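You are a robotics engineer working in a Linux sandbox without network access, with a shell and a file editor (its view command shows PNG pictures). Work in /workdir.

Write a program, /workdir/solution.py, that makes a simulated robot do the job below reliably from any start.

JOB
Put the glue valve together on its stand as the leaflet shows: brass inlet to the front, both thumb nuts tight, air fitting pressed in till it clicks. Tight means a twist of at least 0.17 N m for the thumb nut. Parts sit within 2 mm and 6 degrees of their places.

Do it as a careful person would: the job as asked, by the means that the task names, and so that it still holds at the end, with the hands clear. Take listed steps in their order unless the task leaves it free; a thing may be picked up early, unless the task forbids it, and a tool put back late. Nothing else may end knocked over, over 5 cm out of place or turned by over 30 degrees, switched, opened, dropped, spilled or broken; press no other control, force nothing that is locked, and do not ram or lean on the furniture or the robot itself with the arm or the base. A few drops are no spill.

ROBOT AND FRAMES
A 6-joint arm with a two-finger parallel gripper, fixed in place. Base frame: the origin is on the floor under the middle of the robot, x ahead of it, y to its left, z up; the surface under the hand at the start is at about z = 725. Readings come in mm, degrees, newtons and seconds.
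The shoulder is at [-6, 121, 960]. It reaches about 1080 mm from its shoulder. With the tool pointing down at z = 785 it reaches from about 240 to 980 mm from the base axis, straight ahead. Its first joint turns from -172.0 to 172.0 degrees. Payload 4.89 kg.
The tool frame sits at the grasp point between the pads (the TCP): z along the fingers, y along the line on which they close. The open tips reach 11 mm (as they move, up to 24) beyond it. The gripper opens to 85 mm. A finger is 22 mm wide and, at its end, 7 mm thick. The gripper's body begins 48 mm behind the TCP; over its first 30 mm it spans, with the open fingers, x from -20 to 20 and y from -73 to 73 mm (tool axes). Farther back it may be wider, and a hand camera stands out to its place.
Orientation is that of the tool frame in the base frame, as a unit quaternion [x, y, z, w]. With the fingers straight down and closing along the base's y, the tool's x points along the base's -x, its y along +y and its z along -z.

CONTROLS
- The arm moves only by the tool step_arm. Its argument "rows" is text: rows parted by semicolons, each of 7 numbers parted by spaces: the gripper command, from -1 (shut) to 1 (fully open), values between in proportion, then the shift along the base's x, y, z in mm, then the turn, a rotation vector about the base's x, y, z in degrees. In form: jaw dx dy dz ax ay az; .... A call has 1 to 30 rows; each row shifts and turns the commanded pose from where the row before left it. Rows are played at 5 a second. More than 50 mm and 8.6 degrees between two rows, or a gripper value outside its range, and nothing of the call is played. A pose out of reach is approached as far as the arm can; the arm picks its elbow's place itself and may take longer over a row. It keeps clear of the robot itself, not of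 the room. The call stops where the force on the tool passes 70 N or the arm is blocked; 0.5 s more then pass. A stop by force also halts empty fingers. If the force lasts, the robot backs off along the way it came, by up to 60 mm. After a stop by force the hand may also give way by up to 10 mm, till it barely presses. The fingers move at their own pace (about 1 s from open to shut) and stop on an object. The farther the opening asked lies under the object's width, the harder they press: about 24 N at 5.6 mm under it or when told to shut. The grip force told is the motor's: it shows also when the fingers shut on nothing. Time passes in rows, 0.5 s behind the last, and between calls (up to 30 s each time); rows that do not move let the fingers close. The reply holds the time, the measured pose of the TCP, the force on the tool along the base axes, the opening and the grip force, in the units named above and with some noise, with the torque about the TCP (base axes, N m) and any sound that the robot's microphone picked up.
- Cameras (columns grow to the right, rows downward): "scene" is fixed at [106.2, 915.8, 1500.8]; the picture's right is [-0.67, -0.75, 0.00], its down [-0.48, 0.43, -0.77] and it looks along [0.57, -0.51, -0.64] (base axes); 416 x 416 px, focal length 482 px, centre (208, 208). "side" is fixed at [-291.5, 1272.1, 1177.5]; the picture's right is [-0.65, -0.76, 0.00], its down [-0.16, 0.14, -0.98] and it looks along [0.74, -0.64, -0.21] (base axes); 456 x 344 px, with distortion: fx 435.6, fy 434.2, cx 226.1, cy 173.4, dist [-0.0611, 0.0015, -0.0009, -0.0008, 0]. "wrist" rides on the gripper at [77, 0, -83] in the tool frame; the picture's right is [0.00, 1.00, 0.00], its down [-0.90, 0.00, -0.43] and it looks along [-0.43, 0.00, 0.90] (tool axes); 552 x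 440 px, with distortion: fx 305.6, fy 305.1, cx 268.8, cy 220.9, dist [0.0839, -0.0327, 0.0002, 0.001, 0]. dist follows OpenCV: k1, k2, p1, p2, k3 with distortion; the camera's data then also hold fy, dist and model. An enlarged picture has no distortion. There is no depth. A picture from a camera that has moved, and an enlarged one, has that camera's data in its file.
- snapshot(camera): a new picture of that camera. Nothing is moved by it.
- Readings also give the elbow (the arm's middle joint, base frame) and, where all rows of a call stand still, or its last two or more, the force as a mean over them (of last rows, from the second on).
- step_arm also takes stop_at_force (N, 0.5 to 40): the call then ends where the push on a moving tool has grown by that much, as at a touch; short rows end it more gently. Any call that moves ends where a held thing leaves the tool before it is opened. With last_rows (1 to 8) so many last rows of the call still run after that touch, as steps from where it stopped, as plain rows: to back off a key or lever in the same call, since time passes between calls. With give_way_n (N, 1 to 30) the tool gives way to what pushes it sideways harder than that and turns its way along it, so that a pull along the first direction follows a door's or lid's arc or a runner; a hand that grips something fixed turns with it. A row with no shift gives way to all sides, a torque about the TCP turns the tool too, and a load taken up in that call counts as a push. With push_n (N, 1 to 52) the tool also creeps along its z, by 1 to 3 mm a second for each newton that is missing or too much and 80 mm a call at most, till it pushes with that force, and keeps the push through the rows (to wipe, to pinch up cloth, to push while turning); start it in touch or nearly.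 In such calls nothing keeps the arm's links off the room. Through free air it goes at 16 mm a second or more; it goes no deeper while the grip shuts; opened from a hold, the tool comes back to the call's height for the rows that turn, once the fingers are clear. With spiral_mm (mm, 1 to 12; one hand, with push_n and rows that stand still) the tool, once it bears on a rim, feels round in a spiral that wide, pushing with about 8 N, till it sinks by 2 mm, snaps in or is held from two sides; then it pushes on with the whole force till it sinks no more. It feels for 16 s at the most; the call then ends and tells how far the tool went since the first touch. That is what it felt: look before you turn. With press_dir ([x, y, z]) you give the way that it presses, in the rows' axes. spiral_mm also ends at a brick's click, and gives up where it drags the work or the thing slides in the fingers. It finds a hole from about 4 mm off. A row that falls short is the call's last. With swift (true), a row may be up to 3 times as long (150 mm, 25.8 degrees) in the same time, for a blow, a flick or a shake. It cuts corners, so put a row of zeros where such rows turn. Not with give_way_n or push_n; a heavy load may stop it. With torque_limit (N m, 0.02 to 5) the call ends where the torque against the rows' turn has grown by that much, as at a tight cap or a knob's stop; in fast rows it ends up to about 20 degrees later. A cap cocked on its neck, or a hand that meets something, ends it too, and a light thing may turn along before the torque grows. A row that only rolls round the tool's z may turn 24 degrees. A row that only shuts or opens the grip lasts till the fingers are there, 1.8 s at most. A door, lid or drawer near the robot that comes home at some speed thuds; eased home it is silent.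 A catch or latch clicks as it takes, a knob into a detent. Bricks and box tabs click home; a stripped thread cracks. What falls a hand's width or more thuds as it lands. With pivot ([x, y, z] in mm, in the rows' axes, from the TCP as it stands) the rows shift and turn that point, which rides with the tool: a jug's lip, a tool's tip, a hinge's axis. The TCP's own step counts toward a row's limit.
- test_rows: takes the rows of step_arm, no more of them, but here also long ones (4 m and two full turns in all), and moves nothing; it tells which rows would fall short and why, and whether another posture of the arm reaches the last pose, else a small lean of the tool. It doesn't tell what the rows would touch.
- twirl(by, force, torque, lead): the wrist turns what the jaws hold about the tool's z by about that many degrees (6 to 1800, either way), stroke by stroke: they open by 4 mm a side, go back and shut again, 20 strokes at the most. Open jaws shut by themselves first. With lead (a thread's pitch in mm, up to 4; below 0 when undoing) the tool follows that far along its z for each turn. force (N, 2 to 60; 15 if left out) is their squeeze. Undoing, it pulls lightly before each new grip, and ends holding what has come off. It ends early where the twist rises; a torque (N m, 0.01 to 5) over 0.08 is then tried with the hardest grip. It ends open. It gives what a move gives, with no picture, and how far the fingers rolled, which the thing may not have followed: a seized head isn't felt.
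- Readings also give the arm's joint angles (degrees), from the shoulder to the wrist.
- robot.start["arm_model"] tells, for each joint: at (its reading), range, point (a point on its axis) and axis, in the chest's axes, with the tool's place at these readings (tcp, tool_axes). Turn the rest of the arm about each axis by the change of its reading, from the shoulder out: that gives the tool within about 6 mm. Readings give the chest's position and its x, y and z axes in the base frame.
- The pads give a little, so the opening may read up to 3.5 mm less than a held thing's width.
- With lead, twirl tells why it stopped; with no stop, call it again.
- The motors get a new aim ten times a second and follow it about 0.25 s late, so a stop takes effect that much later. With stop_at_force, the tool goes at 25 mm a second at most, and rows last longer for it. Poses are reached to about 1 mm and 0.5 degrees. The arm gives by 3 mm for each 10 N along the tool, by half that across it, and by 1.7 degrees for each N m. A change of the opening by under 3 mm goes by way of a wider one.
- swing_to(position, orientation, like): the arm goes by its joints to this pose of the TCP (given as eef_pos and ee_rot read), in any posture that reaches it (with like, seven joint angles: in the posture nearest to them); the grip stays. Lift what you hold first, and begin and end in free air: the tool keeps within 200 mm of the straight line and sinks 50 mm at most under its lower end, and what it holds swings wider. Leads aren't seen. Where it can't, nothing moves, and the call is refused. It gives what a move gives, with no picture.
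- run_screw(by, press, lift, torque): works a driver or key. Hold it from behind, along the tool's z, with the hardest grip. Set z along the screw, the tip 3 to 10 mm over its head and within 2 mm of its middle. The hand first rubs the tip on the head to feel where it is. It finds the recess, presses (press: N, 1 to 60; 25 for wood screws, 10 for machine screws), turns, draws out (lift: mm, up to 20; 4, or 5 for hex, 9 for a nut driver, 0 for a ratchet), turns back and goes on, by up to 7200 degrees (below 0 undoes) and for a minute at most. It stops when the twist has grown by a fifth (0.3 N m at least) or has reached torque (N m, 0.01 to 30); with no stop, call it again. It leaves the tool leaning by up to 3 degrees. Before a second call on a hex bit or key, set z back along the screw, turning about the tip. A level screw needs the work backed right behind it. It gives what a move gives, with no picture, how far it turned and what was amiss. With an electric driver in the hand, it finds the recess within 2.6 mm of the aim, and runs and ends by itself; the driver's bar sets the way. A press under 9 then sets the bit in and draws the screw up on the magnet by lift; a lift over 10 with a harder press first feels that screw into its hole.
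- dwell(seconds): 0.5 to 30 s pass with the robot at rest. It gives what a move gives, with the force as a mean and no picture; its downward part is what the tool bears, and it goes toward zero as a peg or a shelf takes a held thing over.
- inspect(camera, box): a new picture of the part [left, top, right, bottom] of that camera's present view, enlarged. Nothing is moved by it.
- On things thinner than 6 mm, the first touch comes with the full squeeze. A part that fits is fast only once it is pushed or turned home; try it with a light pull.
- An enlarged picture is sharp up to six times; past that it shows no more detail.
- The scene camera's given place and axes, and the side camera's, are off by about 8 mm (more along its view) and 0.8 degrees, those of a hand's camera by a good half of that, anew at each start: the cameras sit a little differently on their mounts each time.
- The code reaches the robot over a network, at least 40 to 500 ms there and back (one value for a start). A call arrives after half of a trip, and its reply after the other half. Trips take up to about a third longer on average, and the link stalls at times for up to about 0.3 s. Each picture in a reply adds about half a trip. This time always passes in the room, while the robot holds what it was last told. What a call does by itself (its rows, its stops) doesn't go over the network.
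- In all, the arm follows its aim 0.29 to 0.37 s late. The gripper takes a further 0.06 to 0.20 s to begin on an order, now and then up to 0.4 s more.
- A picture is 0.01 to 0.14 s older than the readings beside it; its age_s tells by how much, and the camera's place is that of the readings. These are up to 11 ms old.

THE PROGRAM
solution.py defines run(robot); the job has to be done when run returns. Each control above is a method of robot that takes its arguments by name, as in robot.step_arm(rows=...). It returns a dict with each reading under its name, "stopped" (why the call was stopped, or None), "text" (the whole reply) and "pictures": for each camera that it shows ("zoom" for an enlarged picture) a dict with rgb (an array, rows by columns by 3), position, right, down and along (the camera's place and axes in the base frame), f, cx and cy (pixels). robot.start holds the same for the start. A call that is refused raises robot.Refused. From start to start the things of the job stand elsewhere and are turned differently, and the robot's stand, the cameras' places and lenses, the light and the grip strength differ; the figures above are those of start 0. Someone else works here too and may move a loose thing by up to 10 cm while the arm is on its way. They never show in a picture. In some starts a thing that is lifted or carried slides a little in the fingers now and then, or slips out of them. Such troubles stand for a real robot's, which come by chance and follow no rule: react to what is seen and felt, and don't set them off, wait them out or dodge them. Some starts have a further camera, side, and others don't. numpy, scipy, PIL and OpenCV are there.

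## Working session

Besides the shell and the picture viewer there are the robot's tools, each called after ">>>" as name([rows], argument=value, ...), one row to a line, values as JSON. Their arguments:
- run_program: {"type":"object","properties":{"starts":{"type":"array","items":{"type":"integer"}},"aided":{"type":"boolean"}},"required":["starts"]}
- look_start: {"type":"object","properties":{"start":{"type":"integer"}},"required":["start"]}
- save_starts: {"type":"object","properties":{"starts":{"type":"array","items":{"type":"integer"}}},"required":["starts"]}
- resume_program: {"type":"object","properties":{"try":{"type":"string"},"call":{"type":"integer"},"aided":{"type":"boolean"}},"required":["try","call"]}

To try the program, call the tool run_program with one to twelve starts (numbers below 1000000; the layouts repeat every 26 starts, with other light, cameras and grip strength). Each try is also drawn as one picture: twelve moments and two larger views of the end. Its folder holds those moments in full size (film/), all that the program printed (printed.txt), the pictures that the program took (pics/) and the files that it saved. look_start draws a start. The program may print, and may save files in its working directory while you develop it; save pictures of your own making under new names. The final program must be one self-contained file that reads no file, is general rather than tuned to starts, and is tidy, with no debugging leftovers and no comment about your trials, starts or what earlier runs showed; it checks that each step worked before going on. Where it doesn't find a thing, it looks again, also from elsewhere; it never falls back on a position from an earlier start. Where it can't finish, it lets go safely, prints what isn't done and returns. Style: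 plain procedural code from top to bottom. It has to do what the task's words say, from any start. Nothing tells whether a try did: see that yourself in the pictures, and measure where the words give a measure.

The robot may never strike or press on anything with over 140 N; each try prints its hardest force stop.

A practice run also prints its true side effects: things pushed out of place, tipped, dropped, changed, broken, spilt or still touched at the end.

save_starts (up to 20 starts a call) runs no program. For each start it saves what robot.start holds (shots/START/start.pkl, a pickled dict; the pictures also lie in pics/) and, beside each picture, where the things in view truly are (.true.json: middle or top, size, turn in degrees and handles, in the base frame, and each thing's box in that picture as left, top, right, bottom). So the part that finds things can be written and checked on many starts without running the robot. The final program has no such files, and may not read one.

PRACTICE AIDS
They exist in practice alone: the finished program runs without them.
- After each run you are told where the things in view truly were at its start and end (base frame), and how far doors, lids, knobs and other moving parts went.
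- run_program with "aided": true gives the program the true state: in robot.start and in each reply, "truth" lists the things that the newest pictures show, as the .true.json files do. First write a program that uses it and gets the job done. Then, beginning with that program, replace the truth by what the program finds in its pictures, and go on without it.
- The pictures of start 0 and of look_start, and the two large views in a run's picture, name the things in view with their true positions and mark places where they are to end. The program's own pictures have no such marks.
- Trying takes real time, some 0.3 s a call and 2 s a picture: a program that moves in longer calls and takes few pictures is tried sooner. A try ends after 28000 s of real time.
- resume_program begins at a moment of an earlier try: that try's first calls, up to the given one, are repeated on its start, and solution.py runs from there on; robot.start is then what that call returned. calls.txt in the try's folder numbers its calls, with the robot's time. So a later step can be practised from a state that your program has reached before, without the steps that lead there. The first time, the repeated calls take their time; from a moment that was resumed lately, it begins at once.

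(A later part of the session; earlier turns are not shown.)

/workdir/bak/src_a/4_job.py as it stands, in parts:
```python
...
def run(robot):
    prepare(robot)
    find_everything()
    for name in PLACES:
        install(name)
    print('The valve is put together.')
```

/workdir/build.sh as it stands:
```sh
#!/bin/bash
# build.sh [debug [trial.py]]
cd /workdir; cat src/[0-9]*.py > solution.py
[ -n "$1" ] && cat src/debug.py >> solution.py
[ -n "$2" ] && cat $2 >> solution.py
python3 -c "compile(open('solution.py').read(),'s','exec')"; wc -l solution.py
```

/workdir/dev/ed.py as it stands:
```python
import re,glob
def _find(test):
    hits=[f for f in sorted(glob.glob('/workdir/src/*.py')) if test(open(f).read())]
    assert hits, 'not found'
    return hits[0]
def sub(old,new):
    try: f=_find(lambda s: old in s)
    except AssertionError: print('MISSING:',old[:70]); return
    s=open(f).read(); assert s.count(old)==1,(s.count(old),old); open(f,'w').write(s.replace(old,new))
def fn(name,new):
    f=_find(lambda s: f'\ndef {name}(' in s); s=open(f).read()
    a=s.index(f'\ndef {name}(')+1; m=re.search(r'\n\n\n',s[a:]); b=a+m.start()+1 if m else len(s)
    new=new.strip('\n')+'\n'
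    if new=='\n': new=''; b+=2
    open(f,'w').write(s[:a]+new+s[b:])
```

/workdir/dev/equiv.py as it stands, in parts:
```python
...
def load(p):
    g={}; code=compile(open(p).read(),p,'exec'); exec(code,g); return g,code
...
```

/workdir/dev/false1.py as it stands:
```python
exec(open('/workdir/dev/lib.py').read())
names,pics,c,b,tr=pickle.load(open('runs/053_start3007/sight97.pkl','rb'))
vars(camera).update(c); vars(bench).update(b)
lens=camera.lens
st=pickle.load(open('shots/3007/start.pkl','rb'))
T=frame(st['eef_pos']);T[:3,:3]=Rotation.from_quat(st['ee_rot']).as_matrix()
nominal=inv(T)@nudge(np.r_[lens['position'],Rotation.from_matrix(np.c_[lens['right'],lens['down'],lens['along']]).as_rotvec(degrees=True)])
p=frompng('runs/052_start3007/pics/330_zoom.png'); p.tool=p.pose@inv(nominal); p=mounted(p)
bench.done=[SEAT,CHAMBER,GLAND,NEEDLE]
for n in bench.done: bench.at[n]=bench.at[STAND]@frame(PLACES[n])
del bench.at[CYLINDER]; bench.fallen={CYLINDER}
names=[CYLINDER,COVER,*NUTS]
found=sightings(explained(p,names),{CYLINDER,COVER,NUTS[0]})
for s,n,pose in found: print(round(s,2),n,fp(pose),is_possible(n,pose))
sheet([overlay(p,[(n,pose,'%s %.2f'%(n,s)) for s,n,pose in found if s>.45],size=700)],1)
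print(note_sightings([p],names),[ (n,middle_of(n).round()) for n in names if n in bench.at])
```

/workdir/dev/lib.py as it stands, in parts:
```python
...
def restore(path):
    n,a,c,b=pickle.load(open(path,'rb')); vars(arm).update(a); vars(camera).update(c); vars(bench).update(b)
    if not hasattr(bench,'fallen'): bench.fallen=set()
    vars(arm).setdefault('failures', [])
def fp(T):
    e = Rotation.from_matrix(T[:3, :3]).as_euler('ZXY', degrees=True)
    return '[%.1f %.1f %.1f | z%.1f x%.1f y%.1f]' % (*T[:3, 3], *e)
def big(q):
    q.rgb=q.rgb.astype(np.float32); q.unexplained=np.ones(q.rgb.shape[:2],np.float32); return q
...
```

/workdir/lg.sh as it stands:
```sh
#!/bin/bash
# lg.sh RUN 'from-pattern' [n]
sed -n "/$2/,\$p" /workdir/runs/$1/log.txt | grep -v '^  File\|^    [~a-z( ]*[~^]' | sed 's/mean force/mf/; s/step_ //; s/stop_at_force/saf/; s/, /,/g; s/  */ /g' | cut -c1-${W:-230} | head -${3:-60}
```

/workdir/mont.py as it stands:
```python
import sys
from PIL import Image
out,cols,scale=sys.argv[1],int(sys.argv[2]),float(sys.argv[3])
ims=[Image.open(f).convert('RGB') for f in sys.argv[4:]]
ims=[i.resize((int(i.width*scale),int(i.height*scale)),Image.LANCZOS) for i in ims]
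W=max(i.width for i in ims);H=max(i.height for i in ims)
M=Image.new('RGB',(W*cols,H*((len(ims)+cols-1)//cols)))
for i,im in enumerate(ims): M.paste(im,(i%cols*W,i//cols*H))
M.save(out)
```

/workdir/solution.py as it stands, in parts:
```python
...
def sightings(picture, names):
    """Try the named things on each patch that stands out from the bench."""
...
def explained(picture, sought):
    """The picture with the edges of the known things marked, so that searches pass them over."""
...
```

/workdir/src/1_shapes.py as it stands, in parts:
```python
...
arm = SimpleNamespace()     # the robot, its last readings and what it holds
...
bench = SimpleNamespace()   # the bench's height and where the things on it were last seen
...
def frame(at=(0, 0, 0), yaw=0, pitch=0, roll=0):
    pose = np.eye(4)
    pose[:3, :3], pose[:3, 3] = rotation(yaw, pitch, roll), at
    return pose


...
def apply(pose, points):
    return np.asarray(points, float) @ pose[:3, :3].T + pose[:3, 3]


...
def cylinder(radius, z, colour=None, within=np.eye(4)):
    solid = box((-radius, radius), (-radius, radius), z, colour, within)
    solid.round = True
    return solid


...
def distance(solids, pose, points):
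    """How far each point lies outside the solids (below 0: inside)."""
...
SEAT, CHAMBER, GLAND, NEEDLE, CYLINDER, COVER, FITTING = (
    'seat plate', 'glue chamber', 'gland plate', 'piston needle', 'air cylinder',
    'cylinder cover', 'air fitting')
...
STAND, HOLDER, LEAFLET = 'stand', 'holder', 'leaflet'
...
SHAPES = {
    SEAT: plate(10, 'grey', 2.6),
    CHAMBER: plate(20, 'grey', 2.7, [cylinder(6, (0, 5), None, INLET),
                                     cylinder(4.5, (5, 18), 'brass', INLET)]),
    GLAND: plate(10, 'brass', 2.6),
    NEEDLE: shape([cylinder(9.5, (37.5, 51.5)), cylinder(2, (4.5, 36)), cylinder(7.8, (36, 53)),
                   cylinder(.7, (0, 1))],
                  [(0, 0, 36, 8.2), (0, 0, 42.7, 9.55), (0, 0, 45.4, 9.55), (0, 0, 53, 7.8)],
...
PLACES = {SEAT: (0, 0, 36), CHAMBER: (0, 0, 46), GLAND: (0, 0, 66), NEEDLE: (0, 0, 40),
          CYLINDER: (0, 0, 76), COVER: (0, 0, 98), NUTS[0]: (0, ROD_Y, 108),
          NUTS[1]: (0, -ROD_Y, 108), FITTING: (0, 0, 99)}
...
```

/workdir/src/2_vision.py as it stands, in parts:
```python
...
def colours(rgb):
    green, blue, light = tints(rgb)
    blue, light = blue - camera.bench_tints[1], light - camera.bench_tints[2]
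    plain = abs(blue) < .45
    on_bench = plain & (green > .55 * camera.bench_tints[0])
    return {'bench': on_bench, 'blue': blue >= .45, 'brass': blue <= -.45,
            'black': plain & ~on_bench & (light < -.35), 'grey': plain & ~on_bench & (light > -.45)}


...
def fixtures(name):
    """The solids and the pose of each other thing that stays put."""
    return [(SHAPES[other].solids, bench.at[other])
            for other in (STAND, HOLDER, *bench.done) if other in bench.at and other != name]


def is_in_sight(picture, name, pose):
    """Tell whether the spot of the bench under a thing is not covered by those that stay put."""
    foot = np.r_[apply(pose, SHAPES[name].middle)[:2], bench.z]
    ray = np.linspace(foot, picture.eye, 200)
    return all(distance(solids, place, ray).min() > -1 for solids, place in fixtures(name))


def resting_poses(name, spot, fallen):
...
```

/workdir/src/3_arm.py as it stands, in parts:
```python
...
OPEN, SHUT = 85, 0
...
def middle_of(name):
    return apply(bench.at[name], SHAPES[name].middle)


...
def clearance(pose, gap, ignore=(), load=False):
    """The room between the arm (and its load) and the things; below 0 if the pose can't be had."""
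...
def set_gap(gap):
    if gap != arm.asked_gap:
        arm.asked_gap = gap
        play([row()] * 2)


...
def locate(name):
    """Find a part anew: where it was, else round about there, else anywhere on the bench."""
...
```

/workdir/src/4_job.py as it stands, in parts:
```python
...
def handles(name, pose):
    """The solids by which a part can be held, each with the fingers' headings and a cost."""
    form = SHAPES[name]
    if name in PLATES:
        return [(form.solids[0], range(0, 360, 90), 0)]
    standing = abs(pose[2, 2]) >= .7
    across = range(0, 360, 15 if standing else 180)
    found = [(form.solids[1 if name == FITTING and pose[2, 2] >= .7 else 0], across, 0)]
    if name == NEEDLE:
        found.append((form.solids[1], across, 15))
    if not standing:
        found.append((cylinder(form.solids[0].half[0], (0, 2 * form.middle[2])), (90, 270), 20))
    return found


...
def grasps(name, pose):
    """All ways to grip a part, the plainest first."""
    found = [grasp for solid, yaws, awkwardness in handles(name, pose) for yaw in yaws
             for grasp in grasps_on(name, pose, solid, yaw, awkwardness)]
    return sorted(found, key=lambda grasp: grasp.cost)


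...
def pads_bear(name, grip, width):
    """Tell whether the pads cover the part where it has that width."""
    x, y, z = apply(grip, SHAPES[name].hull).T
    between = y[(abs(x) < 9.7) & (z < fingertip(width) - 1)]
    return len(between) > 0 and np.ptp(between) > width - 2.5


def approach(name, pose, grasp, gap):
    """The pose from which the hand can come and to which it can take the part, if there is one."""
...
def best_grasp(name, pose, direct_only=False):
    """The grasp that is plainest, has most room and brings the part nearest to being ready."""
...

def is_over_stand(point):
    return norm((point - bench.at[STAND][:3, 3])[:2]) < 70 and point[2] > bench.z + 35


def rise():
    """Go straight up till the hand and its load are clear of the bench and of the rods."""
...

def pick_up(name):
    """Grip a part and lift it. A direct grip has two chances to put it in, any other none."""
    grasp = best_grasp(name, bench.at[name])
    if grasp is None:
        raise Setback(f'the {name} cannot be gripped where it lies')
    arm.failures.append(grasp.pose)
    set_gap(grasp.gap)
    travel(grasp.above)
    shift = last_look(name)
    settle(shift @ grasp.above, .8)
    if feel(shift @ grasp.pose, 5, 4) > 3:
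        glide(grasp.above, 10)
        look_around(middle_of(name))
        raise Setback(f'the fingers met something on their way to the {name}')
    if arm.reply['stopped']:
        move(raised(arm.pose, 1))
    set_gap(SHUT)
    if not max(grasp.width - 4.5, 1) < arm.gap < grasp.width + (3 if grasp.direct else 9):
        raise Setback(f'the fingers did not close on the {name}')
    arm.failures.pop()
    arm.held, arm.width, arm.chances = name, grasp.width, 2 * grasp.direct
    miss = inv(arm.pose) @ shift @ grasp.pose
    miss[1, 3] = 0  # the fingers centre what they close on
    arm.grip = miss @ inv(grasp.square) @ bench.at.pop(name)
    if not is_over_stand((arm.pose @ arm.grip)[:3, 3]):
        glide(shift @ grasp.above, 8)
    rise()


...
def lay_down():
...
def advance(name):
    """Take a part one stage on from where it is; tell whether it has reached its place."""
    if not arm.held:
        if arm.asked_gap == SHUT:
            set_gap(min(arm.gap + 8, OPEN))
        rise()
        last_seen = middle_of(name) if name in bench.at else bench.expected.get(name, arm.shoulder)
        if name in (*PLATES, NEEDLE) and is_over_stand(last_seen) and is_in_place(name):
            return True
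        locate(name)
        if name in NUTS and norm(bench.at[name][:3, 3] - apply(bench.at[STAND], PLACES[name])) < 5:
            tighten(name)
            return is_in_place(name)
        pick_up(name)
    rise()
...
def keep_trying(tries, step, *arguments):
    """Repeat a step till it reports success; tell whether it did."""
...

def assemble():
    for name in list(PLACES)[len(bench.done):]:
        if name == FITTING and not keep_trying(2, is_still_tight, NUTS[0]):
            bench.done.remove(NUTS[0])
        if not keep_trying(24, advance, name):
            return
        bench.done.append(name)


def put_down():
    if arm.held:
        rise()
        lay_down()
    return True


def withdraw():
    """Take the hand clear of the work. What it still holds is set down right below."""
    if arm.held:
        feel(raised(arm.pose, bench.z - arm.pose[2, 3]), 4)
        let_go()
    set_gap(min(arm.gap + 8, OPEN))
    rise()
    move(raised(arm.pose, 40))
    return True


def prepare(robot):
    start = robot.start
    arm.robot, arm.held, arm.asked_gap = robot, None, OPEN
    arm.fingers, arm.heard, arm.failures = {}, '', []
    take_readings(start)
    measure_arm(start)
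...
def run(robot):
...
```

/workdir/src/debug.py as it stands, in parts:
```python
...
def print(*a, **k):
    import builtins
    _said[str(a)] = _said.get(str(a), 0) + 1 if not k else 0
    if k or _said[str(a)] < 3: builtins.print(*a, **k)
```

View /workdir/pics/a.png

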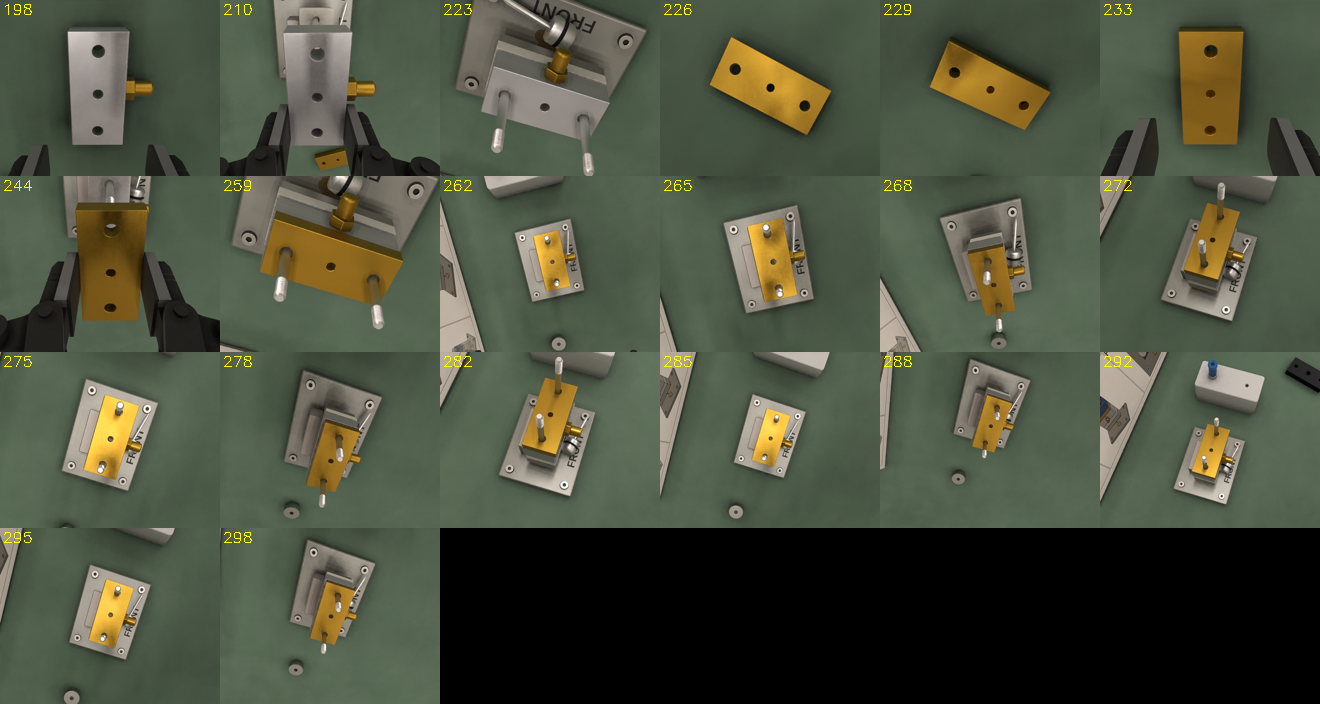

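```bash
cd /workdir && python3 - <<'EOF'
import glob,json
ks=[]
for f in sorted(glob.glob('runs/060_start618380/pics/*zoom.json')):
    d=json.load(open(f)); k=int(f.split('/')[-1][:3])
    if k>260 and d['f']>600: ks.append(k)
print(ks)
import subprocess
subprocess.run(['python3','mont.py','pics/a.png','5','.48']+['runs/060_start618380/pics/%03d_zoom.png'%k for k in ks[:15]])
EOF
grep -v '^      #' runs/038_start100/log.txt | grep -i -A16 -m1 'advance (piston' | cut -c1-170; grep -m1 '^   piston needle' runs/038_start100/log.txt
```

```text
[372, 375, 379, 383, 387, 413, 416]
> advance (piston needle) #213 cpu37
    refine o19 #216 piston needle 1 (0.64,[785.2 197.1 734.6 | z79.7 x0.0 y90.0]) moved 0.9
    refine o20 #219 piston needle 2 (0.36,[785.1 197.2 734.6 | z79.0 x0.0 y90.0]) moved 0.9
  measure (piston needle) = True
> pick_up (piston needle) #219 cpu38
  best_grasp (piston needle) = grasp[782.6 224.0 757.4 | z-1.4 x0.5 y167.9] w53.0 gap69.0 direct=False cost105 spare217
    refine o21 #224 piston needle 1 (0.82,[785.3 197.8 740.6 | z77.8 x-0.0 y89.5]) moved 1.1
  last_look (piston needle) = [0.9 0.4 0.0 | z-0.0 x0.0 y0.0]
!! pick_up: the piston needle left the fingers #229
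> advance (piston needle) #229 cpu46
    refine o22 #235 piston needle 1 (0.05,[819.9 240.0 762.3 | z0.1 x-0.1 y-0.2]) moved 2.8
    refine o23 #238 piston needle 1 (0.03,[819.8 240.0 762.7 | z0.1 x0.2 y0.0]) moved 2.4
  is_in_place (piston needle) = False
  sightings 1 ['piston needle', 'air cylinder'] -> ['first thumb nut']
  find_tumbled (piston needle) = False
  find_tumbled (piston needle) = False
  find_tumbled (piston needle) = False
   piston needle [789.2 197.4 734.6 | z78.3 x0.0 y90.0] [794.6 223.4 734.6]
```

View /workdir/pics/a.png

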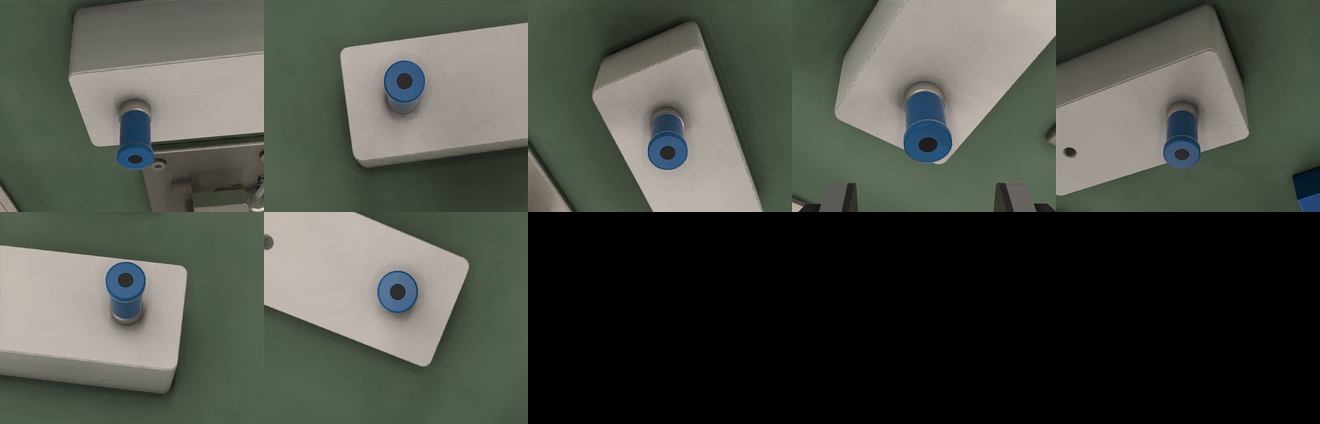

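```bash
cd /workdir && python3 - <<'EOF'
exec(open('dev/ed.py').read())
fn('is_in_sight','''
def is_in_sight(picture, name, pose):
    """Tell whether a fair share of a thing is not hidden by those that stay put."""
    rays = np.linspace(apply(pose, SHAPES[name].hull[::3]), picture.eye, 150)
    free = [distance(solids, place, rays).min(0) > 0 for solids, place in fixtures(name)]
    return np.all(free, axis=0).mean() > .2
''')
sub("cylinder(7.8, (36, 53)),\n                   cylinder(.7, (0, 1))],","\n                   cylinder(7.8, (36, 53), 'not blue'), cylinder(.7, (0, 1))],")
sub("cylinder(2, (4.5, 36)), \n","cylinder(2, (4.5, 36)),\n")
sub("'blue': blue >= .45, 'brass'","'blue': blue >= .45, 'not blue': blue < .45, 'brass'")
EOF
grep -A4 'NEEDLE: shape' src/1_shapes.py; python3 dev/false1.py
cat > dev/early.py <<'EOF'
exec(open('/workdir/dev/lib.py').read())
restore('runs/038_start100/state213.pkl')
pose=frame((785.3,197.8,740.2)); pose[:3,:3]=Rotation.from_euler('ZXY',[77.8,0,89.5],degrees=True).as_matrix()
bench.at[NEEDLE]=pose
for k in range(2):
    g=best_grasp(NEEDLE,pose); print(bench.done, fp(g.pose),g.width,g.gap,g.direct,round(g.cost),round(clearance(g.pose,g.gap,[NEEDLE]),1))
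    seen=set()
    for q in grasps(NEEDLE,pose):
        if (q.width,q.direct) in seen: continue
        if pads_bear(NEEDLE,inv(q.square)@pose,q.width) and min(clearance(q.pose,q.width+s,[NEEDLE]) for s in (0,7))>.6 and approach(NEEDLE,pose,q,q.width+7) is not None:
            seen.add((q.width,q.direct)); print('   ',q.width,q.direct,round(q.cost),fp(q.pose),round(clearance(q.pose,q.width+7,[NEEDLE]),1))
    for n in bench.done: del bench.at[n]
    bench.done=[]
EOF
python3 dev/early.py
```

```text
    NEEDLE: shape([cylinder(9.5, (37.5, 51.5)), cylinder(2, (4.5, 36)),
                   cylinder(7.8, (36, 53), 'not blue'), cylinder(.7, (0, 1))],
                  [(0, 0, 36, 8.2), (0, 0, 42.7, 9.55), (0, 0, 45.4, 9.55), (0, 0, 53, 7.8)],
                  spacing=1.2, repeats=0),
    CYLINDER: plate(22, 'blue', 10.3),
0.88 air cylinder [948.4 325.8 725.2 | z22.4 x0.0 y-0.0] True
0.45 air cylinder [931.2 320.7 742.2 | z19.0 x-0.0 y90.0] True
['air cylinder'] [('air cylinder', array([948., 326., 736.])), ('cylinder cover', array([708., 156., 730.])), ('first thumb nut', array([678., 580., 733.])), ('second thumb nut', array([894., 618., 733.]))]
['seat plate', 'glue chamber', 'gland plate'] [783.5 224.3 757.1 | z-1.2 x0.5 y167.9] 53.0 69.0 False 105 2.8
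    4.0 False 105 [775.0 206.8 760.9 | z77.5 x-30.0 y155.4] 1.5
    53.0 False 105 [783.5 224.3 757.1 | z-1.2 x0.5 y167.9] 2.8
[] [783.5 224.3 757.1 | z-1.2 x0.5 y167.9] 53.0 69.0 False 105 2.8
    4.0 False 105 [775.0 206.8 760.9 | z77.5 x-30.0 y155.4] 1.5
    53.0 False 105 [783.5 224.3 757.1 | z-1.2 x0.5 y167.9] 2.8
```

```bash
cd /workdir && for d in runs/*/; do n=${d##*start}; n=${n%/}; k=$((n%26)); if [ $k = 22 -o $k = 19 ] && [ "$d" \> runs/027 ]; then echo "$k $d $(grep -i needle $d/printed.txt | sed 's/Setback: the piston needle//' | cut -c1-60 | tr '\n' ' ')"; fi; done | sort; grep -h -A3 'best_grasp (piston needle).* w\(53\|4\).0' runs/0[3-5]*/log.txt runs/02[78]*/log.txt | grep best_grasp | cut -c30-; for f in runs/0[3-5]*/log.txt runs/02[78]*/log.txt; do grep -v '^      #' $f | grep -A4 'best_grasp (piston needle).* w\(53\|4\).0' | grep -o ' w[0-9.]* \|^!!.*\|^> lay_down' | tr '\n' ' ' | sed "s|^|$f|;s|$|\n|"; done; W=170 ./lg.sh 038_start100 'refine o21' 9
```

```text
19 runs/027_start19/ 
19 runs/039_start123/ 
19 runs/041_start312019/ 
19 runs/044_start962019/ 
19 runs/056_start760753/ 
19 runs/060_start322497/ 
22 runs/038_start100/  left the fingers. 
22 runs/041_start429022/  left the fingers. 
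22 runs/057_start469530/  left the fingers. 
22 runs/060_start618380/  has moved.  was not found. Not done: piston needle, air cylinder, cylinder cover, first 
= grasp[806.4 354.2 749.3 | z-6.1 x0.5 y145.1] w53.0 gap69.0 direct=False cost106 spare198
= grasp[806.9 339.8 749.3 | z173.0 x-0.5 y-145.1] w53.0 gap69.0 direct=False cost106 spare204
= grasp[807.2 325.8 751.8 | z-9.5 x0.5 y145.1] w53.0 gap69.0 direct=False cost113 spare208
= grasp[805.6 307.7 749.2 | z179.1 x-0.1 y-145.0] w53.0 gap69.0 direct=False cost84 spare226
= grasp[808.8 292.9 751.7 | z178.1 x-0.1 y-145.0] w53.0 gap69.0 direct=False cost113 spare229
= grasp[815.2 348.6 747.4 | z-1.5 x0.4 y180.0] w53.0 gap69.0 direct=False cost73 spare94
= grasp[782.6 224.0 757.4 | z-1.4 x0.5 y167.9] w53.0 gap69.0 direct=False cost105 spare217
= grasp[785.9 182.0 759.3 | z76.9 x0.0 y167.9] w4.0 gap20.0 direct=False cost72 spare200
= grasp[652.6 330.7 758.6 | z22.2 x0.0 y156.1] w4.0 gap20.0 direct=False cost75 spare340
runs/031_start16/log.txt w53.0  !! pick_up: the fingers did not close on the piston needle #316  w53.0  !! pick_up: the fingers did not close on the piston needle #336  w53.0  !! pick_up: the fingers did not close on the piston needle #351  w53.0  !! pick_up: the fingers did not close on the piston needle #390  w53.0  !! pick_up: the fingers did not close on the piston needle #408 
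runs/033_start16/log.txt w53.0  > lay_down 
runs/038_start100/log.txt w53.0  !! pick_up: the piston needle left the fingers #229  w4.0  > lay_down 
runs/027_start19/log.txt w4.0  > lay_down 
 refine o21 #224 piston needle 1 (0.82,[785.3 197.8 740.6 | z77.8 x-0.0 y89.5]) moved 1.1
 last_look (piston needle) = [0.9 0.4 0.0 | z-0.0 x0.0 y0.0]
 #225 2x d[ 1.9 1.3 -0.4] -> [773.8,223.7,800.6] F[0.0,0.1,0.5] T[0.01,0.02,-0.01] gap68.9 g0.1 
 #226 12x d[ 9.7 0.7 -43.2] {'saf': 5} -> [785.7,226.5,756.7] F[0.2,-0.3,0.1] T[0.0,0.03,-0.02] gap68.9 g0.0 
 #227 2x d[0. 0. 0.] -> [785.6,226.5,757.1] F[-0.6,-0.9,0.2] T[-0.01,0.01,0.0] gap53.6 g35.8 mf: [0.01,-0.05,0.31]
 #228 7x d[-11.5 -2.3 44.3] -> [774.0,233.2,804.5] F[-0.8,25.2,6.1] T[0.55,-0.1,0.27] gap16.5 g13.3 STOP stopped in row 7: the held thing left the tool; the commanded pos
 #229 1x d[0. 0. 0.] -> [774.6,223.5,801.5] F[0.2,-0.7,-0.2] T[0.02,0.01,0.01] gap0.0 g29.1 mf: [0.13,-0.14,-0.28]
!! pick_up: the piston needle left the fingers #229
> advance (piston needle) #229 cpu46
```

```bash
cd /workdir && python3 - <<'EOF'
exec(open('dev/ed.py').read())
sub('''        found.append((cylinder(form.solids[0].half[0], (0, 2 * form.middle[2])), (90, 270), 20))
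''','''        whole = cylinder(form.solids[0].half[0], (0, 2 * form.middle[2]))
        found.append((whole, (90, 270), 50 if name == NEEDLE else 20))
''')
fn('is_over_stand','''
def is_at_stand(point, within):
    return norm((point - bench.at[STAND][:3, 3])[:2]) < within


def is_over_stand(point):
    return is_at_stand(point, 70) and point[2] > bench.z + 35
''')
sub('''def pick_up(name):''','''def free_hand():
    """Open the fingers if they are shut, and take them up."""
    if arm.asked_gap == SHUT:
        set_gap(min(arm.gap + 8, OPEN))
    rise()


def pick_up(name):''')
sub('''        if arm.asked_gap == SHUT:
            set_gap(min(arm.gap + 8, OPEN))
        rise()
        last_seen''','''        free_hand()
        last_seen''')
sub('''def put_down():
    if arm.held:
        rise()
        lay_down()
    return True


''','')
sub('''def assemble():
''','''def put_down():
    if arm.held:
        rise()
        lay_down()
    return True


def clear_stand(name):
    """Lay a part aside if it lies at the stand's foot, where the valve would overhang it."""
    if not arm.held:
        free_hand()
        locate(name)
        if is_at_stand(middle_of(name), 55):
            pick_up(name)
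            arm.chances = 0
    return put_down()


def assemble():
    for name in PLACES:
        if name not in bench.at or is_at_stand(middle_of(name), 55):
            keep_trying(5, clear_stand, name)
''')
sub("    for name in list(PLACES)[len(bench.done):]:\n","    for name in PLACES:\n")
EOF
grep -n 'assemble\|bench.done' trials/*.py | head; ./build.sh debug
```

```text
trials/resume.py:10:        arm.robot = _Dropper(robot, _n[0]); arm.robot.plan.pop(list(PLACES)[len(bench.done)], 0)
trials/resume.py:11:    assemble(); keep_trying(3, put_down); keep_trying(2, withdraw); print('done', len(bench.done))
trials/resume_drop.py:32:        arm.robot = _Dropper(robot, _n[0]); arm.robot.plan.pop(list(PLACES)[len(bench.done)], 0)
trials/resume_drop.py:33:    assemble(); keep_trying(3, put_down); keep_trying(2, withdraw); print('done', len(bench.done))
1724 solution.py
```

>>> run_program(starts=[618380], aided=true)

```text
start 618380: the program ran to its end; ended at 1306 s after 455 calls; force stops 0; side effects: none; picture: runs/061_start618380/film.png
truly, at the start (base frame, mm): seat plate middle [651.0, 214.0, 730.0], turned 82.0 degrees; glue chamber middle [924.0, 469.0, 735.0], turned -90.0 degrees; gland plate middle [779.0, 458.0, 730.0], turned 20.0 degrees; air cylinder middle [913.0, -34.0, 736.0], turned 94.0 degrees; cylinder cover middle [699.0, 19.0, 730.0], turned 163.0 degrees; piston needle middle [790.0, 223.0, 740.0], turned 167.0 degrees; thumb nut middle [698.0, 539.0, 733.0], turned 118.0 degrees; thumb nut middle [840.0, 383.0, 733.0], turned -138.0 degrees; air fitting middle [860.0, 100.0, 774.0], turned 0.0 degrees
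truly, at the end (base frame, mm): seat plate middle [820.0, 241.0, 766.0], turned 90.0 degrees; glue chamber middle [811.0, 241.0, 781.0], turned -90.0 degrees; gland plate middle [821.0, 241.0, 796.0], turned 90.0 degrees; air cylinder middle [820.0, 240.0, 812.0], turned -90.0 degrees; cylinder cover middle [819.0, 241.0, 828.0], turned -90.0 degrees; piston needle middle [820.0, 241.0, 791.0], turned -146.0 degrees; thumb nut middle [820.0, 214.0, 841.0], turned 62.0 degrees; thumb nut middle [820.0, 266.0, 841.0], turned -173.0 degrees; air fitting middle [819.0, 241.0, 842.0], turned 90.0 degrees; leaflet middle [1069.0, 194.0, 858.0], turned -92.0 degrees
The valve is put together.
```

```bash
cd /workdir && cp bak/solution_060.py solution.py; R=$(basename $(ls -d runs/*618380 | tail -1)); grep '^   piston' runs/$R/log.txt; W=175 ./lg.sh $R 'MISSING' 36; python3 mont.py pics/a.png 4 1 runs/$R/o00[0-3].jpg
```

```text
   piston needle [787.5 195.4 734.3 | z75.9 x0.0 y90.0] [794.  221.1 734.3]
 MISSING set()
 #98 4x d[-21.1 -27.1 -87.7] -> [748.6,262.0,850.4] F[-0.2,0.3,-0.6] T[0.01,0.01,-0.03] gap85.1 g0.0 
 #99 1x d[0. 0. 0.] -> [748.5,262.2,850.5] F[0.3,0.6,0.2] T[-0.01,-0.02,0.0] gap85.1 g0.1 mf: [0.04,-0.01,0.28]
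 refine o0 #100 piston needle 1 (0.64,[784.2 197.8 734.3 | z77.3 x0.0 y90.0]) moved 0.3
 #101 5x d[-34.9 28.9 -27.9] -> [713.9,290.7,822.1] F[-0.7,0.5,0.6] T[-0.03,-0.03,0.0] gap85.1 g0.1 
 #102 1x d[0. 0. 0.] -> [713.9,290.6,822.1] F[0.0,1.3,0.3] T[-0.03,0.01,0.0] gap85.1 g0.0 mf: [0.06,0.2,-0.16]
 refine o1 #103 piston needle 2 (0.44,[784.1 197.6 734.3 | z77.3 x0.0 y90.0]) moved 0.1
 measure (piston needle) = True
> pick_up (piston needle) #103 cpu29
 best_grasp (piston needle) = grasp[774.9 203.9 758.9 | z76.7 x-30.0 y144.6] w4.0 gap11.0 direct=False cost100 spare311
 #104 2x d[0. 0. 0.] -> [713.9,290.6,822.1] F[0.8,0.2,-0.4] T[-0.02,-0.01,0.0] gap11.4 g0.1 mf: [0.03,-0.01,0.03]
 #105 16x d[ 39.1 -81.8 -24.2] -> [752.4,207.8,799.3] F[0.5,0.4,0.1] T[0.01,0.05,0.0] gap11.4 g0.1 
 #106 1x d[0. 0. 0.] -> [752.4,207.8,799.4] F[-1.1,0.2,0.5] T[0.0,0.01,0.03] gap11.4 g0.0 mf: [0.08,0.25,0.12]
 refine o2 #107 piston needle 1 (0.79,[783.5 195.9 740.8 | z76.9 x-0.0 y89.7]) moved 1.5
 last_look (piston needle) = [-0.5 -1.4 -0.0 | z-0.0 x0.0 y0.0]
 #108 12x d[ 22. -5.3 -40.5] {'saf': 5} -> [774.3,202.7,759.1] F[-0.6,1.1,3.4] T[0.04,0.01,-0.01] gap11.4 g0.0 
 #109 2x d[0. 0. 0.] -> [773.9,203.0,758.3] F[-0.8,-0.1,0.4] T[0.01,0.04,-0.03] gap4.0 g30.6 mf: [-0.11,0.25,0.97]
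 #110 7x d[-21.5 4.4 39.6] -> [752.8,207.2,796.2] F[0.5,0.3,-0.6] T[-0.02,0.03,0.0] gap4.0 g30.8 
> lay_down () #110 cpu35
 #111 7x d[-25.7 21.6 -3.4] -> [726.7,229.4,794.1] F[-0.6,-0.2,-1.0] T[-0.03,-0.01,0.0] gap4.0 g30.6 
 #112 7x d[-40.3 103.8 -1.3] -> [686.5,332.7,792.1] F[-0.4,-0.3,-0.5] T[0.01,0.01,-0.01] gap4.0 g30.2 
 #113 1x d[0. 0. 0.] -> [686.7,332.5,792.1] F[-0.8,-0.9,0.2] T[-0.01,0.04,-0.04] gap4.0 g31.3 mf: [0.17,-0.07,-0.46]
 in hand o3 [15.8 0.1 14.1 | z18.5 x-24.3 y-51.0] was [15.8 0.1 14.1 | z18.5 x-24.3 y-51.0] 0.06
 #115 3x d[ -0.3 0.7 -11.3] -> [686.1,333.2,781.4] F[-0.6,-0.6,-0.8] T[-0.03,-0.02,0.0] gap4.0 g30.9 
 #116 16x d[ 0.3 -0. -30.6] {'saf': 3} -> [686.1,332.0,753.9] F[-0.8,-0.7,0.9] T[0.03,-0.01,0.01] gap4.0 g31.1 STOP stopped in row 16: force
 #117 1x d[0. 0. 0.] -> [685.6,332.9,754.0] F[-0.4,-0.3,-1.1] T[-0.02,0.04,-0.01] gap4.0 g31.3 mf: [0.17,-0.31,0.49]
 #118 2x d[0. 0. 0.] -> [685.7,332.9,754.0] F[0.4,-0.2,-0.3] T[0.0,0.01,0.02] gap16.0 g0.0 mf: [-0.21,-0.09,0.0]
 #119 5x d[ 0. 0. 45.] -> [686.6,332.9,798.6] F[0.0,0.4,-0.4] T[0.01,-0.03,0.0] gap16.0 g0.0 
> advance (seat plate) #119 cpu35
 #120 2x d[0. 0. 0.] -> [686.6,332.9,798.5] F[0.2,0.1,-0.1] T[0.01,-0.02,-0.01] gap85.2 g0.0 mf: [0.1,-0.02,0.05]
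 #121 9x d[-27.7 -59.6 47. ] -> [658.3,274.2,846.9] F[0.5,-0.4,-0.5] T[-0.02,0.01,-0.03] gap85.2 g0.0 
 #122 1x d[0. 0. 0.] -> [658.4,274.2,846.8] F[-1.0,0.8,-0.6] T[0.0,0.01,0.04] gap85.2 g0.1 mf: [0.04,-0.1,0.21]
 refine o4 #123 seat plate 1 (0.99,[650.6 213.5 724.8 | z171.1 x0.0 y0.0]) moved 0.2
 #124 5x d[ -8.6 -52.2 13.3] -> [649.3,222.0,859.9] F[0.3,0.4,-1.2] T[-0.01,-0.01,0.02] gap85.2 g0.0 
 #125 1x d[0. 0. 0.] -> [649.3,222.1,859.9] F[0.0,0.8,0.2] T[0.02,0.04,-0.01] gap85.2 g0.2 mf: [-0.39,-0.2,-0.04]
 refine o5 #126 seat plate 2 (0.99,[650.6 213.5 724.8 | z171.1 x-0.0 y0.0]) moved 0.2
```

View /workdir/pics/a.png

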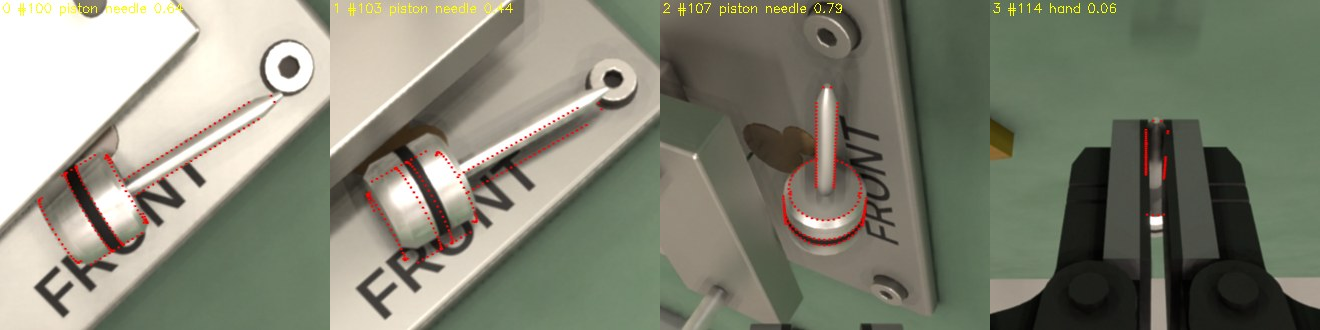

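```bash
cd /workdir && cat > trials/forget.py <<'EOF'

def _trial(robot):
    prepare(robot)
    keep_trying(3, find_everything)
    print('survey had it:', bench.at.pop(NEEDLE, None) is not None)
    print('cleared:', keep_trying(5, clear_stand, NEEDLE), _n[0])
EOF
./build.sh debug trials/forget.py; python3 -c "print([26*k+22 for k in (7001,9113,15020,30007)],[26*k+19 for k in (8123,21001)])"
```

```text
1730 solution.py
[182048, 236960, 390542, 780204] [211217, 546045]
```

>>> run_program(starts=[182048,236960,390542,780204,211217,546045], aided=true)

```text
start 182048: the program ran to its end; ended at 218 s after 134 calls; force stops 0; side effects: none; picture: runs/062_start182048/film.png
truly, at the start (base frame, mm): seat plate middle [651.0, 214.0, 730.0], turned 82.0 degrees; glue chamber middle [924.0, 469.0, 735.0], turned -90.0 degrees; gland plate middle [779.0, 458.0, 730.0], turned 20.0 degrees; air cylinder middle [913.0, -34.0, 736.0], turned 94.0 degrees; cylinder cover middle [699.0, 19.0, 730.0], turned 163.0 degrees; piston needle middle [790.0, 223.0, 740.0], turned 167.0 degrees; thumb nut middle [698.0, 539.0, 733.0], turned 118.0 degrees; thumb nut middle [840.0, 383.0, 733.0], turned -138.0 degrees; air fitting middle [860.0, 100.0, 774.0], turned 0.0 degrees
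truly, at the end (base frame, mm): seat plate middle [651.0, 214.0, 730.0], turned 82.0 degrees; glue chamber middle [924.0, 469.0, 735.0], turned -90.0 degrees; gland plate middle [779.0, 458.0, 730.0], turned 20.0 degrees; air cylinder middle [913.0, -34.0, 736.0], turned 94.0 degrees; cylinder cover middle [699.0, 19.0, 730.0], turned 163.0 degrees; piston needle middle [686.0, 354.0, 735.0], turned 180.0 degrees; thumb nut middle [698.0, 539.0, 733.0], turned 118.0 degrees; thumb nut middle [840.0, 383.0, 733.0], turned -138.0 degrees; air fitting middle [860.0, 100.0, 774.0], turned 0.0 degrees; leaflet middle [1069.0, 194.0, 858.0], turned -92.0 degrees
survey had it: True
cleared: True 134

start 236960: the program ran to its end; ended at 227 s after 132 calls; force stops 0; side effects: none; picture: runs/062_start236960/film.png
truly, at the start (base frame, mm): seat plate middle [651.0, 214.0, 730.0], turned 82.0 degrees; glue chamber middle [924.0, 469.0, 735.0], turned -90.0 degrees; gland plate middle [779.0, 458.0, 730.0], turned 20.0 degrees; air cylinder middle [913.0, -34.0, 736.0], turned 94.0 degrees; cylinder cover middle [699.0, 19.0, 730.0], turned 163.0 degrees; piston needle middle [790.0, 223.0, 740.0], turned 167.0 degrees; thumb nut middle [698.0, 539.0, 733.0], turned 118.0 degrees; thumb nut middle [840.0, 383.0, 733.0], turned -138.0 degrees; air fitting middle [860.0, 100.0, 774.0], turned 0.0 degrees
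truly, at the end (base frame, mm): seat plate middle [651.0, 214.0, 730.0], turned 82.0 degrees; glue chamber middle [924.0, 469.0, 735.0], turned -90.0 degrees; gland plate middle [779.0, 458.0, 730.0], turned 20.0 degrees; air cylinder middle [913.0, -34.0, 736.0], turned 94.0 degrees; cylinder cover middle [699.0, 19.0, 730.0], turned 163.0 degrees; piston needle middle [687.0, 355.0, 734.0], turned -179.0 degrees; thumb nut middle [698.0, 539.0, 733.0], turned 118.0 degrees; thumb nut middle [840.0, 383.0, 733.0], turned -138.0 degrees; air fitting middle [860.0, 100.0, 774.0], turned 0.0 degrees; leaflet middle [1069.0, 194.0, 858.0], turned -92.0 degrees
survey had it: True
cleared: True 132

start 390542: the program ran to its end; ended at 221 s after 131 calls; force stops 0; side effects: none; picture: runs/062_start390542/film.png
truly, at the start (base frame, mm): seat plate middle [651.0, 214.0, 730.0], turned 82.0 degrees; glue chamber middle [924.0, 469.0, 735.0], turned -90.0 degrees; gland plate middle [779.0, 458.0, 730.0], turned 20.0 degrees; air cylinder middle [913.0, -34.0, 736.0], turned 94.0 degrees; cylinder cover middle [699.0, 19.0, 730.0], turned 163.0 degrees; piston needle middle [790.0, 223.0, 740.0], turned 167.0 degrees; thumb nut middle [698.0, 539.0, 733.0], turned 118.0 degrees; thumb nut middle [840.0, 383.0, 733.0], turned -138.0 degrees; air fitting middle [860.0, 100.0, 774.0], turned 0.0 degrees
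truly, at the end (base frame, mm): seat plate middle [651.0, 214.0, 730.0], turned 82.0 degrees; glue chamber middle [924.0, 469.0, 735.0], turned -90.0 degrees; gland plate middle [779.0, 458.0, 730.0], turned 20.0 degrees; air cylinder middle [913.0, -34.0, 736.0], turned 94.0 degrees; cylinder cover middle [699.0, 19.0, 730.0], turned 163.0 degrees; piston needle middle [688.0, 355.0, 735.0], turned 179.0 degrees; thumb nut middle [698.0, 539.0, 733.0], turned 118.0 degrees; thumb nut middle [840.0, 383.0, 733.0], turned -138.0 degrees; air fitting middle [860.0, 100.0, 774.0], turned 0.0 degrees; leaflet middle [1069.0, 194.0, 858.0], turned -92.0 degrees
survey had it: True
cleared: True 131

start 780204: the program ran to its end; ended at 211 s after 132 calls; force stops 0; side effects: none; picture: runs/062_start780204/film.png
truly, at the start (base frame, mm): seat plate middle [651.0, 214.0, 730.0], turned 82.0 degrees; glue chamber middle [924.0, 469.0, 735.0], turned -90.0 degrees; gland plate middle [779.0, 458.0, 730.0], turned 20.0 degrees; air cylinder middle [913.0, -34.0, 736.0], turned 94.0 degrees; cylinder cover middle [699.0, 19.0, 730.0], turned 163.0 degrees; piston needle middle [790.0, 223.0, 740.0], turned 167.0 degrees; thumb nut middle [698.0, 539.0, 733.0], turned 118.0 degrees; thumb nut middle [840.0, 383.0, 733.0], turned -138.0 degrees; air fitting middle [860.0, 100.0, 774.0], turned 0.0 degrees
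truly, at the end (base frame, mm): seat plate middle [651.0, 214.0, 730.0], turned 82.0 degrees; glue chamber middle [924.0, 469.0, 735.0], turned -90.0 degrees; gland plate middle [779.0, 458.0, 730.0], turned 20.0 degrees; air cylinder middle [913.0, -34.0, 736.0], turned 94.0 degrees; cylinder cover middle [699.0, 19.0, 730.0], turned 163.0 degrees; piston needle middle [693.0, 349.0, 735.0], turned 179.0 degrees; thumb nut middle [698.0, 539.0, 733.0], turned 118.0 degrees; thumb nut middle [840.0, 383.0, 733.0], turned -138.0 degrees; air fitting middle [860.0, 100.0, 774.0], turned 0.0 degrees; leaflet middle [1069.0, 194.0, 858.0], turned -92.0 degrees
survey had it: True
cleared: True 132

start 211217: the program ran to its end; ended at 160 s after 109 calls; force stops 0; side effects: none; picture: runs/062_start211217/film.png
truly, at the start (base frame, mm): seat plate middle [825.0, 326.0, 730.0], turned -3.0 degrees; glue chamber middle [857.0, 660.0, 735.0], turned 141.0 degrees; gland plate middle [751.0, 562.0, 730.0], turned -32.0 degrees; air cylinder middle [568.0, 215.0, 736.0], turned 67.0 degrees; cylinder cover middle [562.0, 419.0, 730.0], turned -72.0 degrees; piston needle middle [671.0, 338.0, 740.0], turned 112.0 degrees; thumb nut middle [553.0, 625.0, 733.0], turned -11.0 degrees; thumb nut middle [675.0, 635.0, 733.0], turned -30.0 degrees; air fitting middle [760.0, 250.0, 774.0], turned 0.0 degrees
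truly, at the end (base frame, mm): seat plate middle [825.0, 326.0, 730.0], turned -3.0 degrees; glue chamber middle [857.0, 660.0, 735.0], turned 141.0 degrees; gland plate middle [751.0, 562.0, 730.0], turned -32.0 degrees; air cylinder middle [568.0, 215.0, 736.0], turned 67.0 degrees; cylinder cover middle [562.0, 419.0, 730.0], turned -72.0 degrees; piston needle middle [671.0, 338.0, 740.0], turned 112.0 degrees; thumb nut middle [553.0, 625.0, 733.0], turned -11.0 degrees; thumb nut middle [675.0, 635.0, 733.0], turned -30.0 degrees; air fitting middle [760.0, 250.0, 774.0], turned 0.0 degrees; leaflet middle [989.0, 390.0, 858.0], turned -90.0 degrees
survey had it: True
cleared: True 109

start 546045: the program ran to its end; ended at 161 s after 106 calls; force stops 0; side effects: none; picture: runs/062_start546045/film.png
truly, at the start (base frame, mm): seat plate middle [825.0, 326.0, 730.0], turned -3.0 degrees; glue chamber middle [857.0, 660.0, 735.0], turned 141.0 degrees; gland plate middle [751.0, 562.0, 730.0], turned -32.0 degrees; air cylinder middle [568.0, 215.0, 736.0], turned 67.0 degrees; cylinder cover middle [562.0, 419.0, 730.0], turned -72.0 degrees; piston needle middle [671.0, 338.0, 740.0], turned 112.0 degrees; thumb nut middle [553.0, 625.0, 733.0], turned -11.0 degrees; thumb nut middle [675.0, 635.0, 733.0], turned -30.0 degrees; air fitting middle [760.0, 250.0, 774.0], turned 0.0 degrees
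truly, at the end (base frame, mm): seat plate middle [825.0, 326.0, 730.0], turned -3.0 degrees; glue chamber middle [857.0, 660.0, 735.0], turned 141.0 degrees; gland plate middle [751.0, 562.0, 730.0], turned -32.0 degrees; air cylinder middle [568.0, 215.0, 736.0], turned 67.0 degrees; cylinder cover middle [562.0, 419.0, 730.0], turned -72.0 degrees; piston needle middle [671.0, 338.0, 740.0], turned 112.0 degrees; thumb nut middle [553.0, 625.0, 733.0], turned -11.0 degrees; thumb nut middle [675.0, 635.0, 733.0], turned -30.0 degrees; air fitting middle [760.0, 250.0, 774.0], turned 0.0 degrees; leaflet middle [989.0, 390.0, 858.0], turned -90.0 degrees
survey had it: True
cleared: True 106
```

```bash
cd /workdir && cp bak/solution_060.py solution.py; cat > dev/nscore.py <<'EOF'
exec(open('/workdir/dev/lib.py').read())
for d in sorted(glob.glob('runs/06[12]_*')):
    f=sorted(glob.glob(d+'/sight*.pkl'),key=lambda f:int(f.split('sight')[1][:-4]))[0]
    names,pics,c,b,tr=pickle.load(open(f,'rb')); vars(camera).update(c); vars(bench).update(b)
    found=[s for p in pics for s in sightings(explained(big(p),names),[NEEDLE])]
    t=np.array(tr['piston needle']['centre'])
    print(d,[(round(s,2),round(norm(apply(q,SHAPES[NEEDLE].middle)-t))) for s,_,q in sorted(found,key=lambda a:-a[0])[:4]])
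EOF
python3 dev/nscore.py | sed 's/np.float64//g'; for f in runs/062*/log.txt; do grep -o '^  find_tumbled.*= .*\|^  measure.*\|sightings 1 .*\| w[0-9.]* gap[0-9.]*' $f | sed 's/ (piston needle) = /:/; s/.*-> /look:/' | tr '\n' ' ' | cut -c1-220; echo; done
```

```text
runs/061_start618380 [((0.65), 7), ((0.5), 6), ((0.44), 6), ((0.43), 270)]
runs/062_start182048 [((0.65), 7), ((0.52), 5), ((0.49), 6), ((0.47), 290)]
runs/062_start211217 [((0.67), 7), ((0.66), 5), ((0.63), 6), ((0.48), 297)]
runs/062_start236960 [((0.64), 7), ((0.54), 6), ((0.54), 6), ((0.45), 270)]
runs/062_start390542 [((0.68), 8), ((0.6), 6), ((0.53), 6), ((0.49), 351)]
runs/062_start546045 [((0.68), 6), ((0.66), 6), ((0.62), 5), ((0.47), 297)]
runs/062_start780204 [((0.65), 8), ((0.46), 290), ((0.46), 269), ((0.45), 349)]
look:['seat plate', 'first thumb nut']   measure:True   find_tumbled:True  w4.0 gap11.0 

look:['seat plate', 'gland plate', 'piston needle', 'cylinder cover']   measure:True 

look:['seat plate', 'first thumb nut']   measure:True   find_tumbled:True  w4.0 gap11.0 

look:['seat plate', 'first thumb nut']   measure:True   find_tumbled:True  w4.0 gap11.0 

look:['seat plate', 'gland plate', 'piston needle', 'cylinder cover']   measure:True 

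look:['seat plate', 'second thumb nut']   measure:True   find_tumbled:True  w4.0 gap11.0 
```

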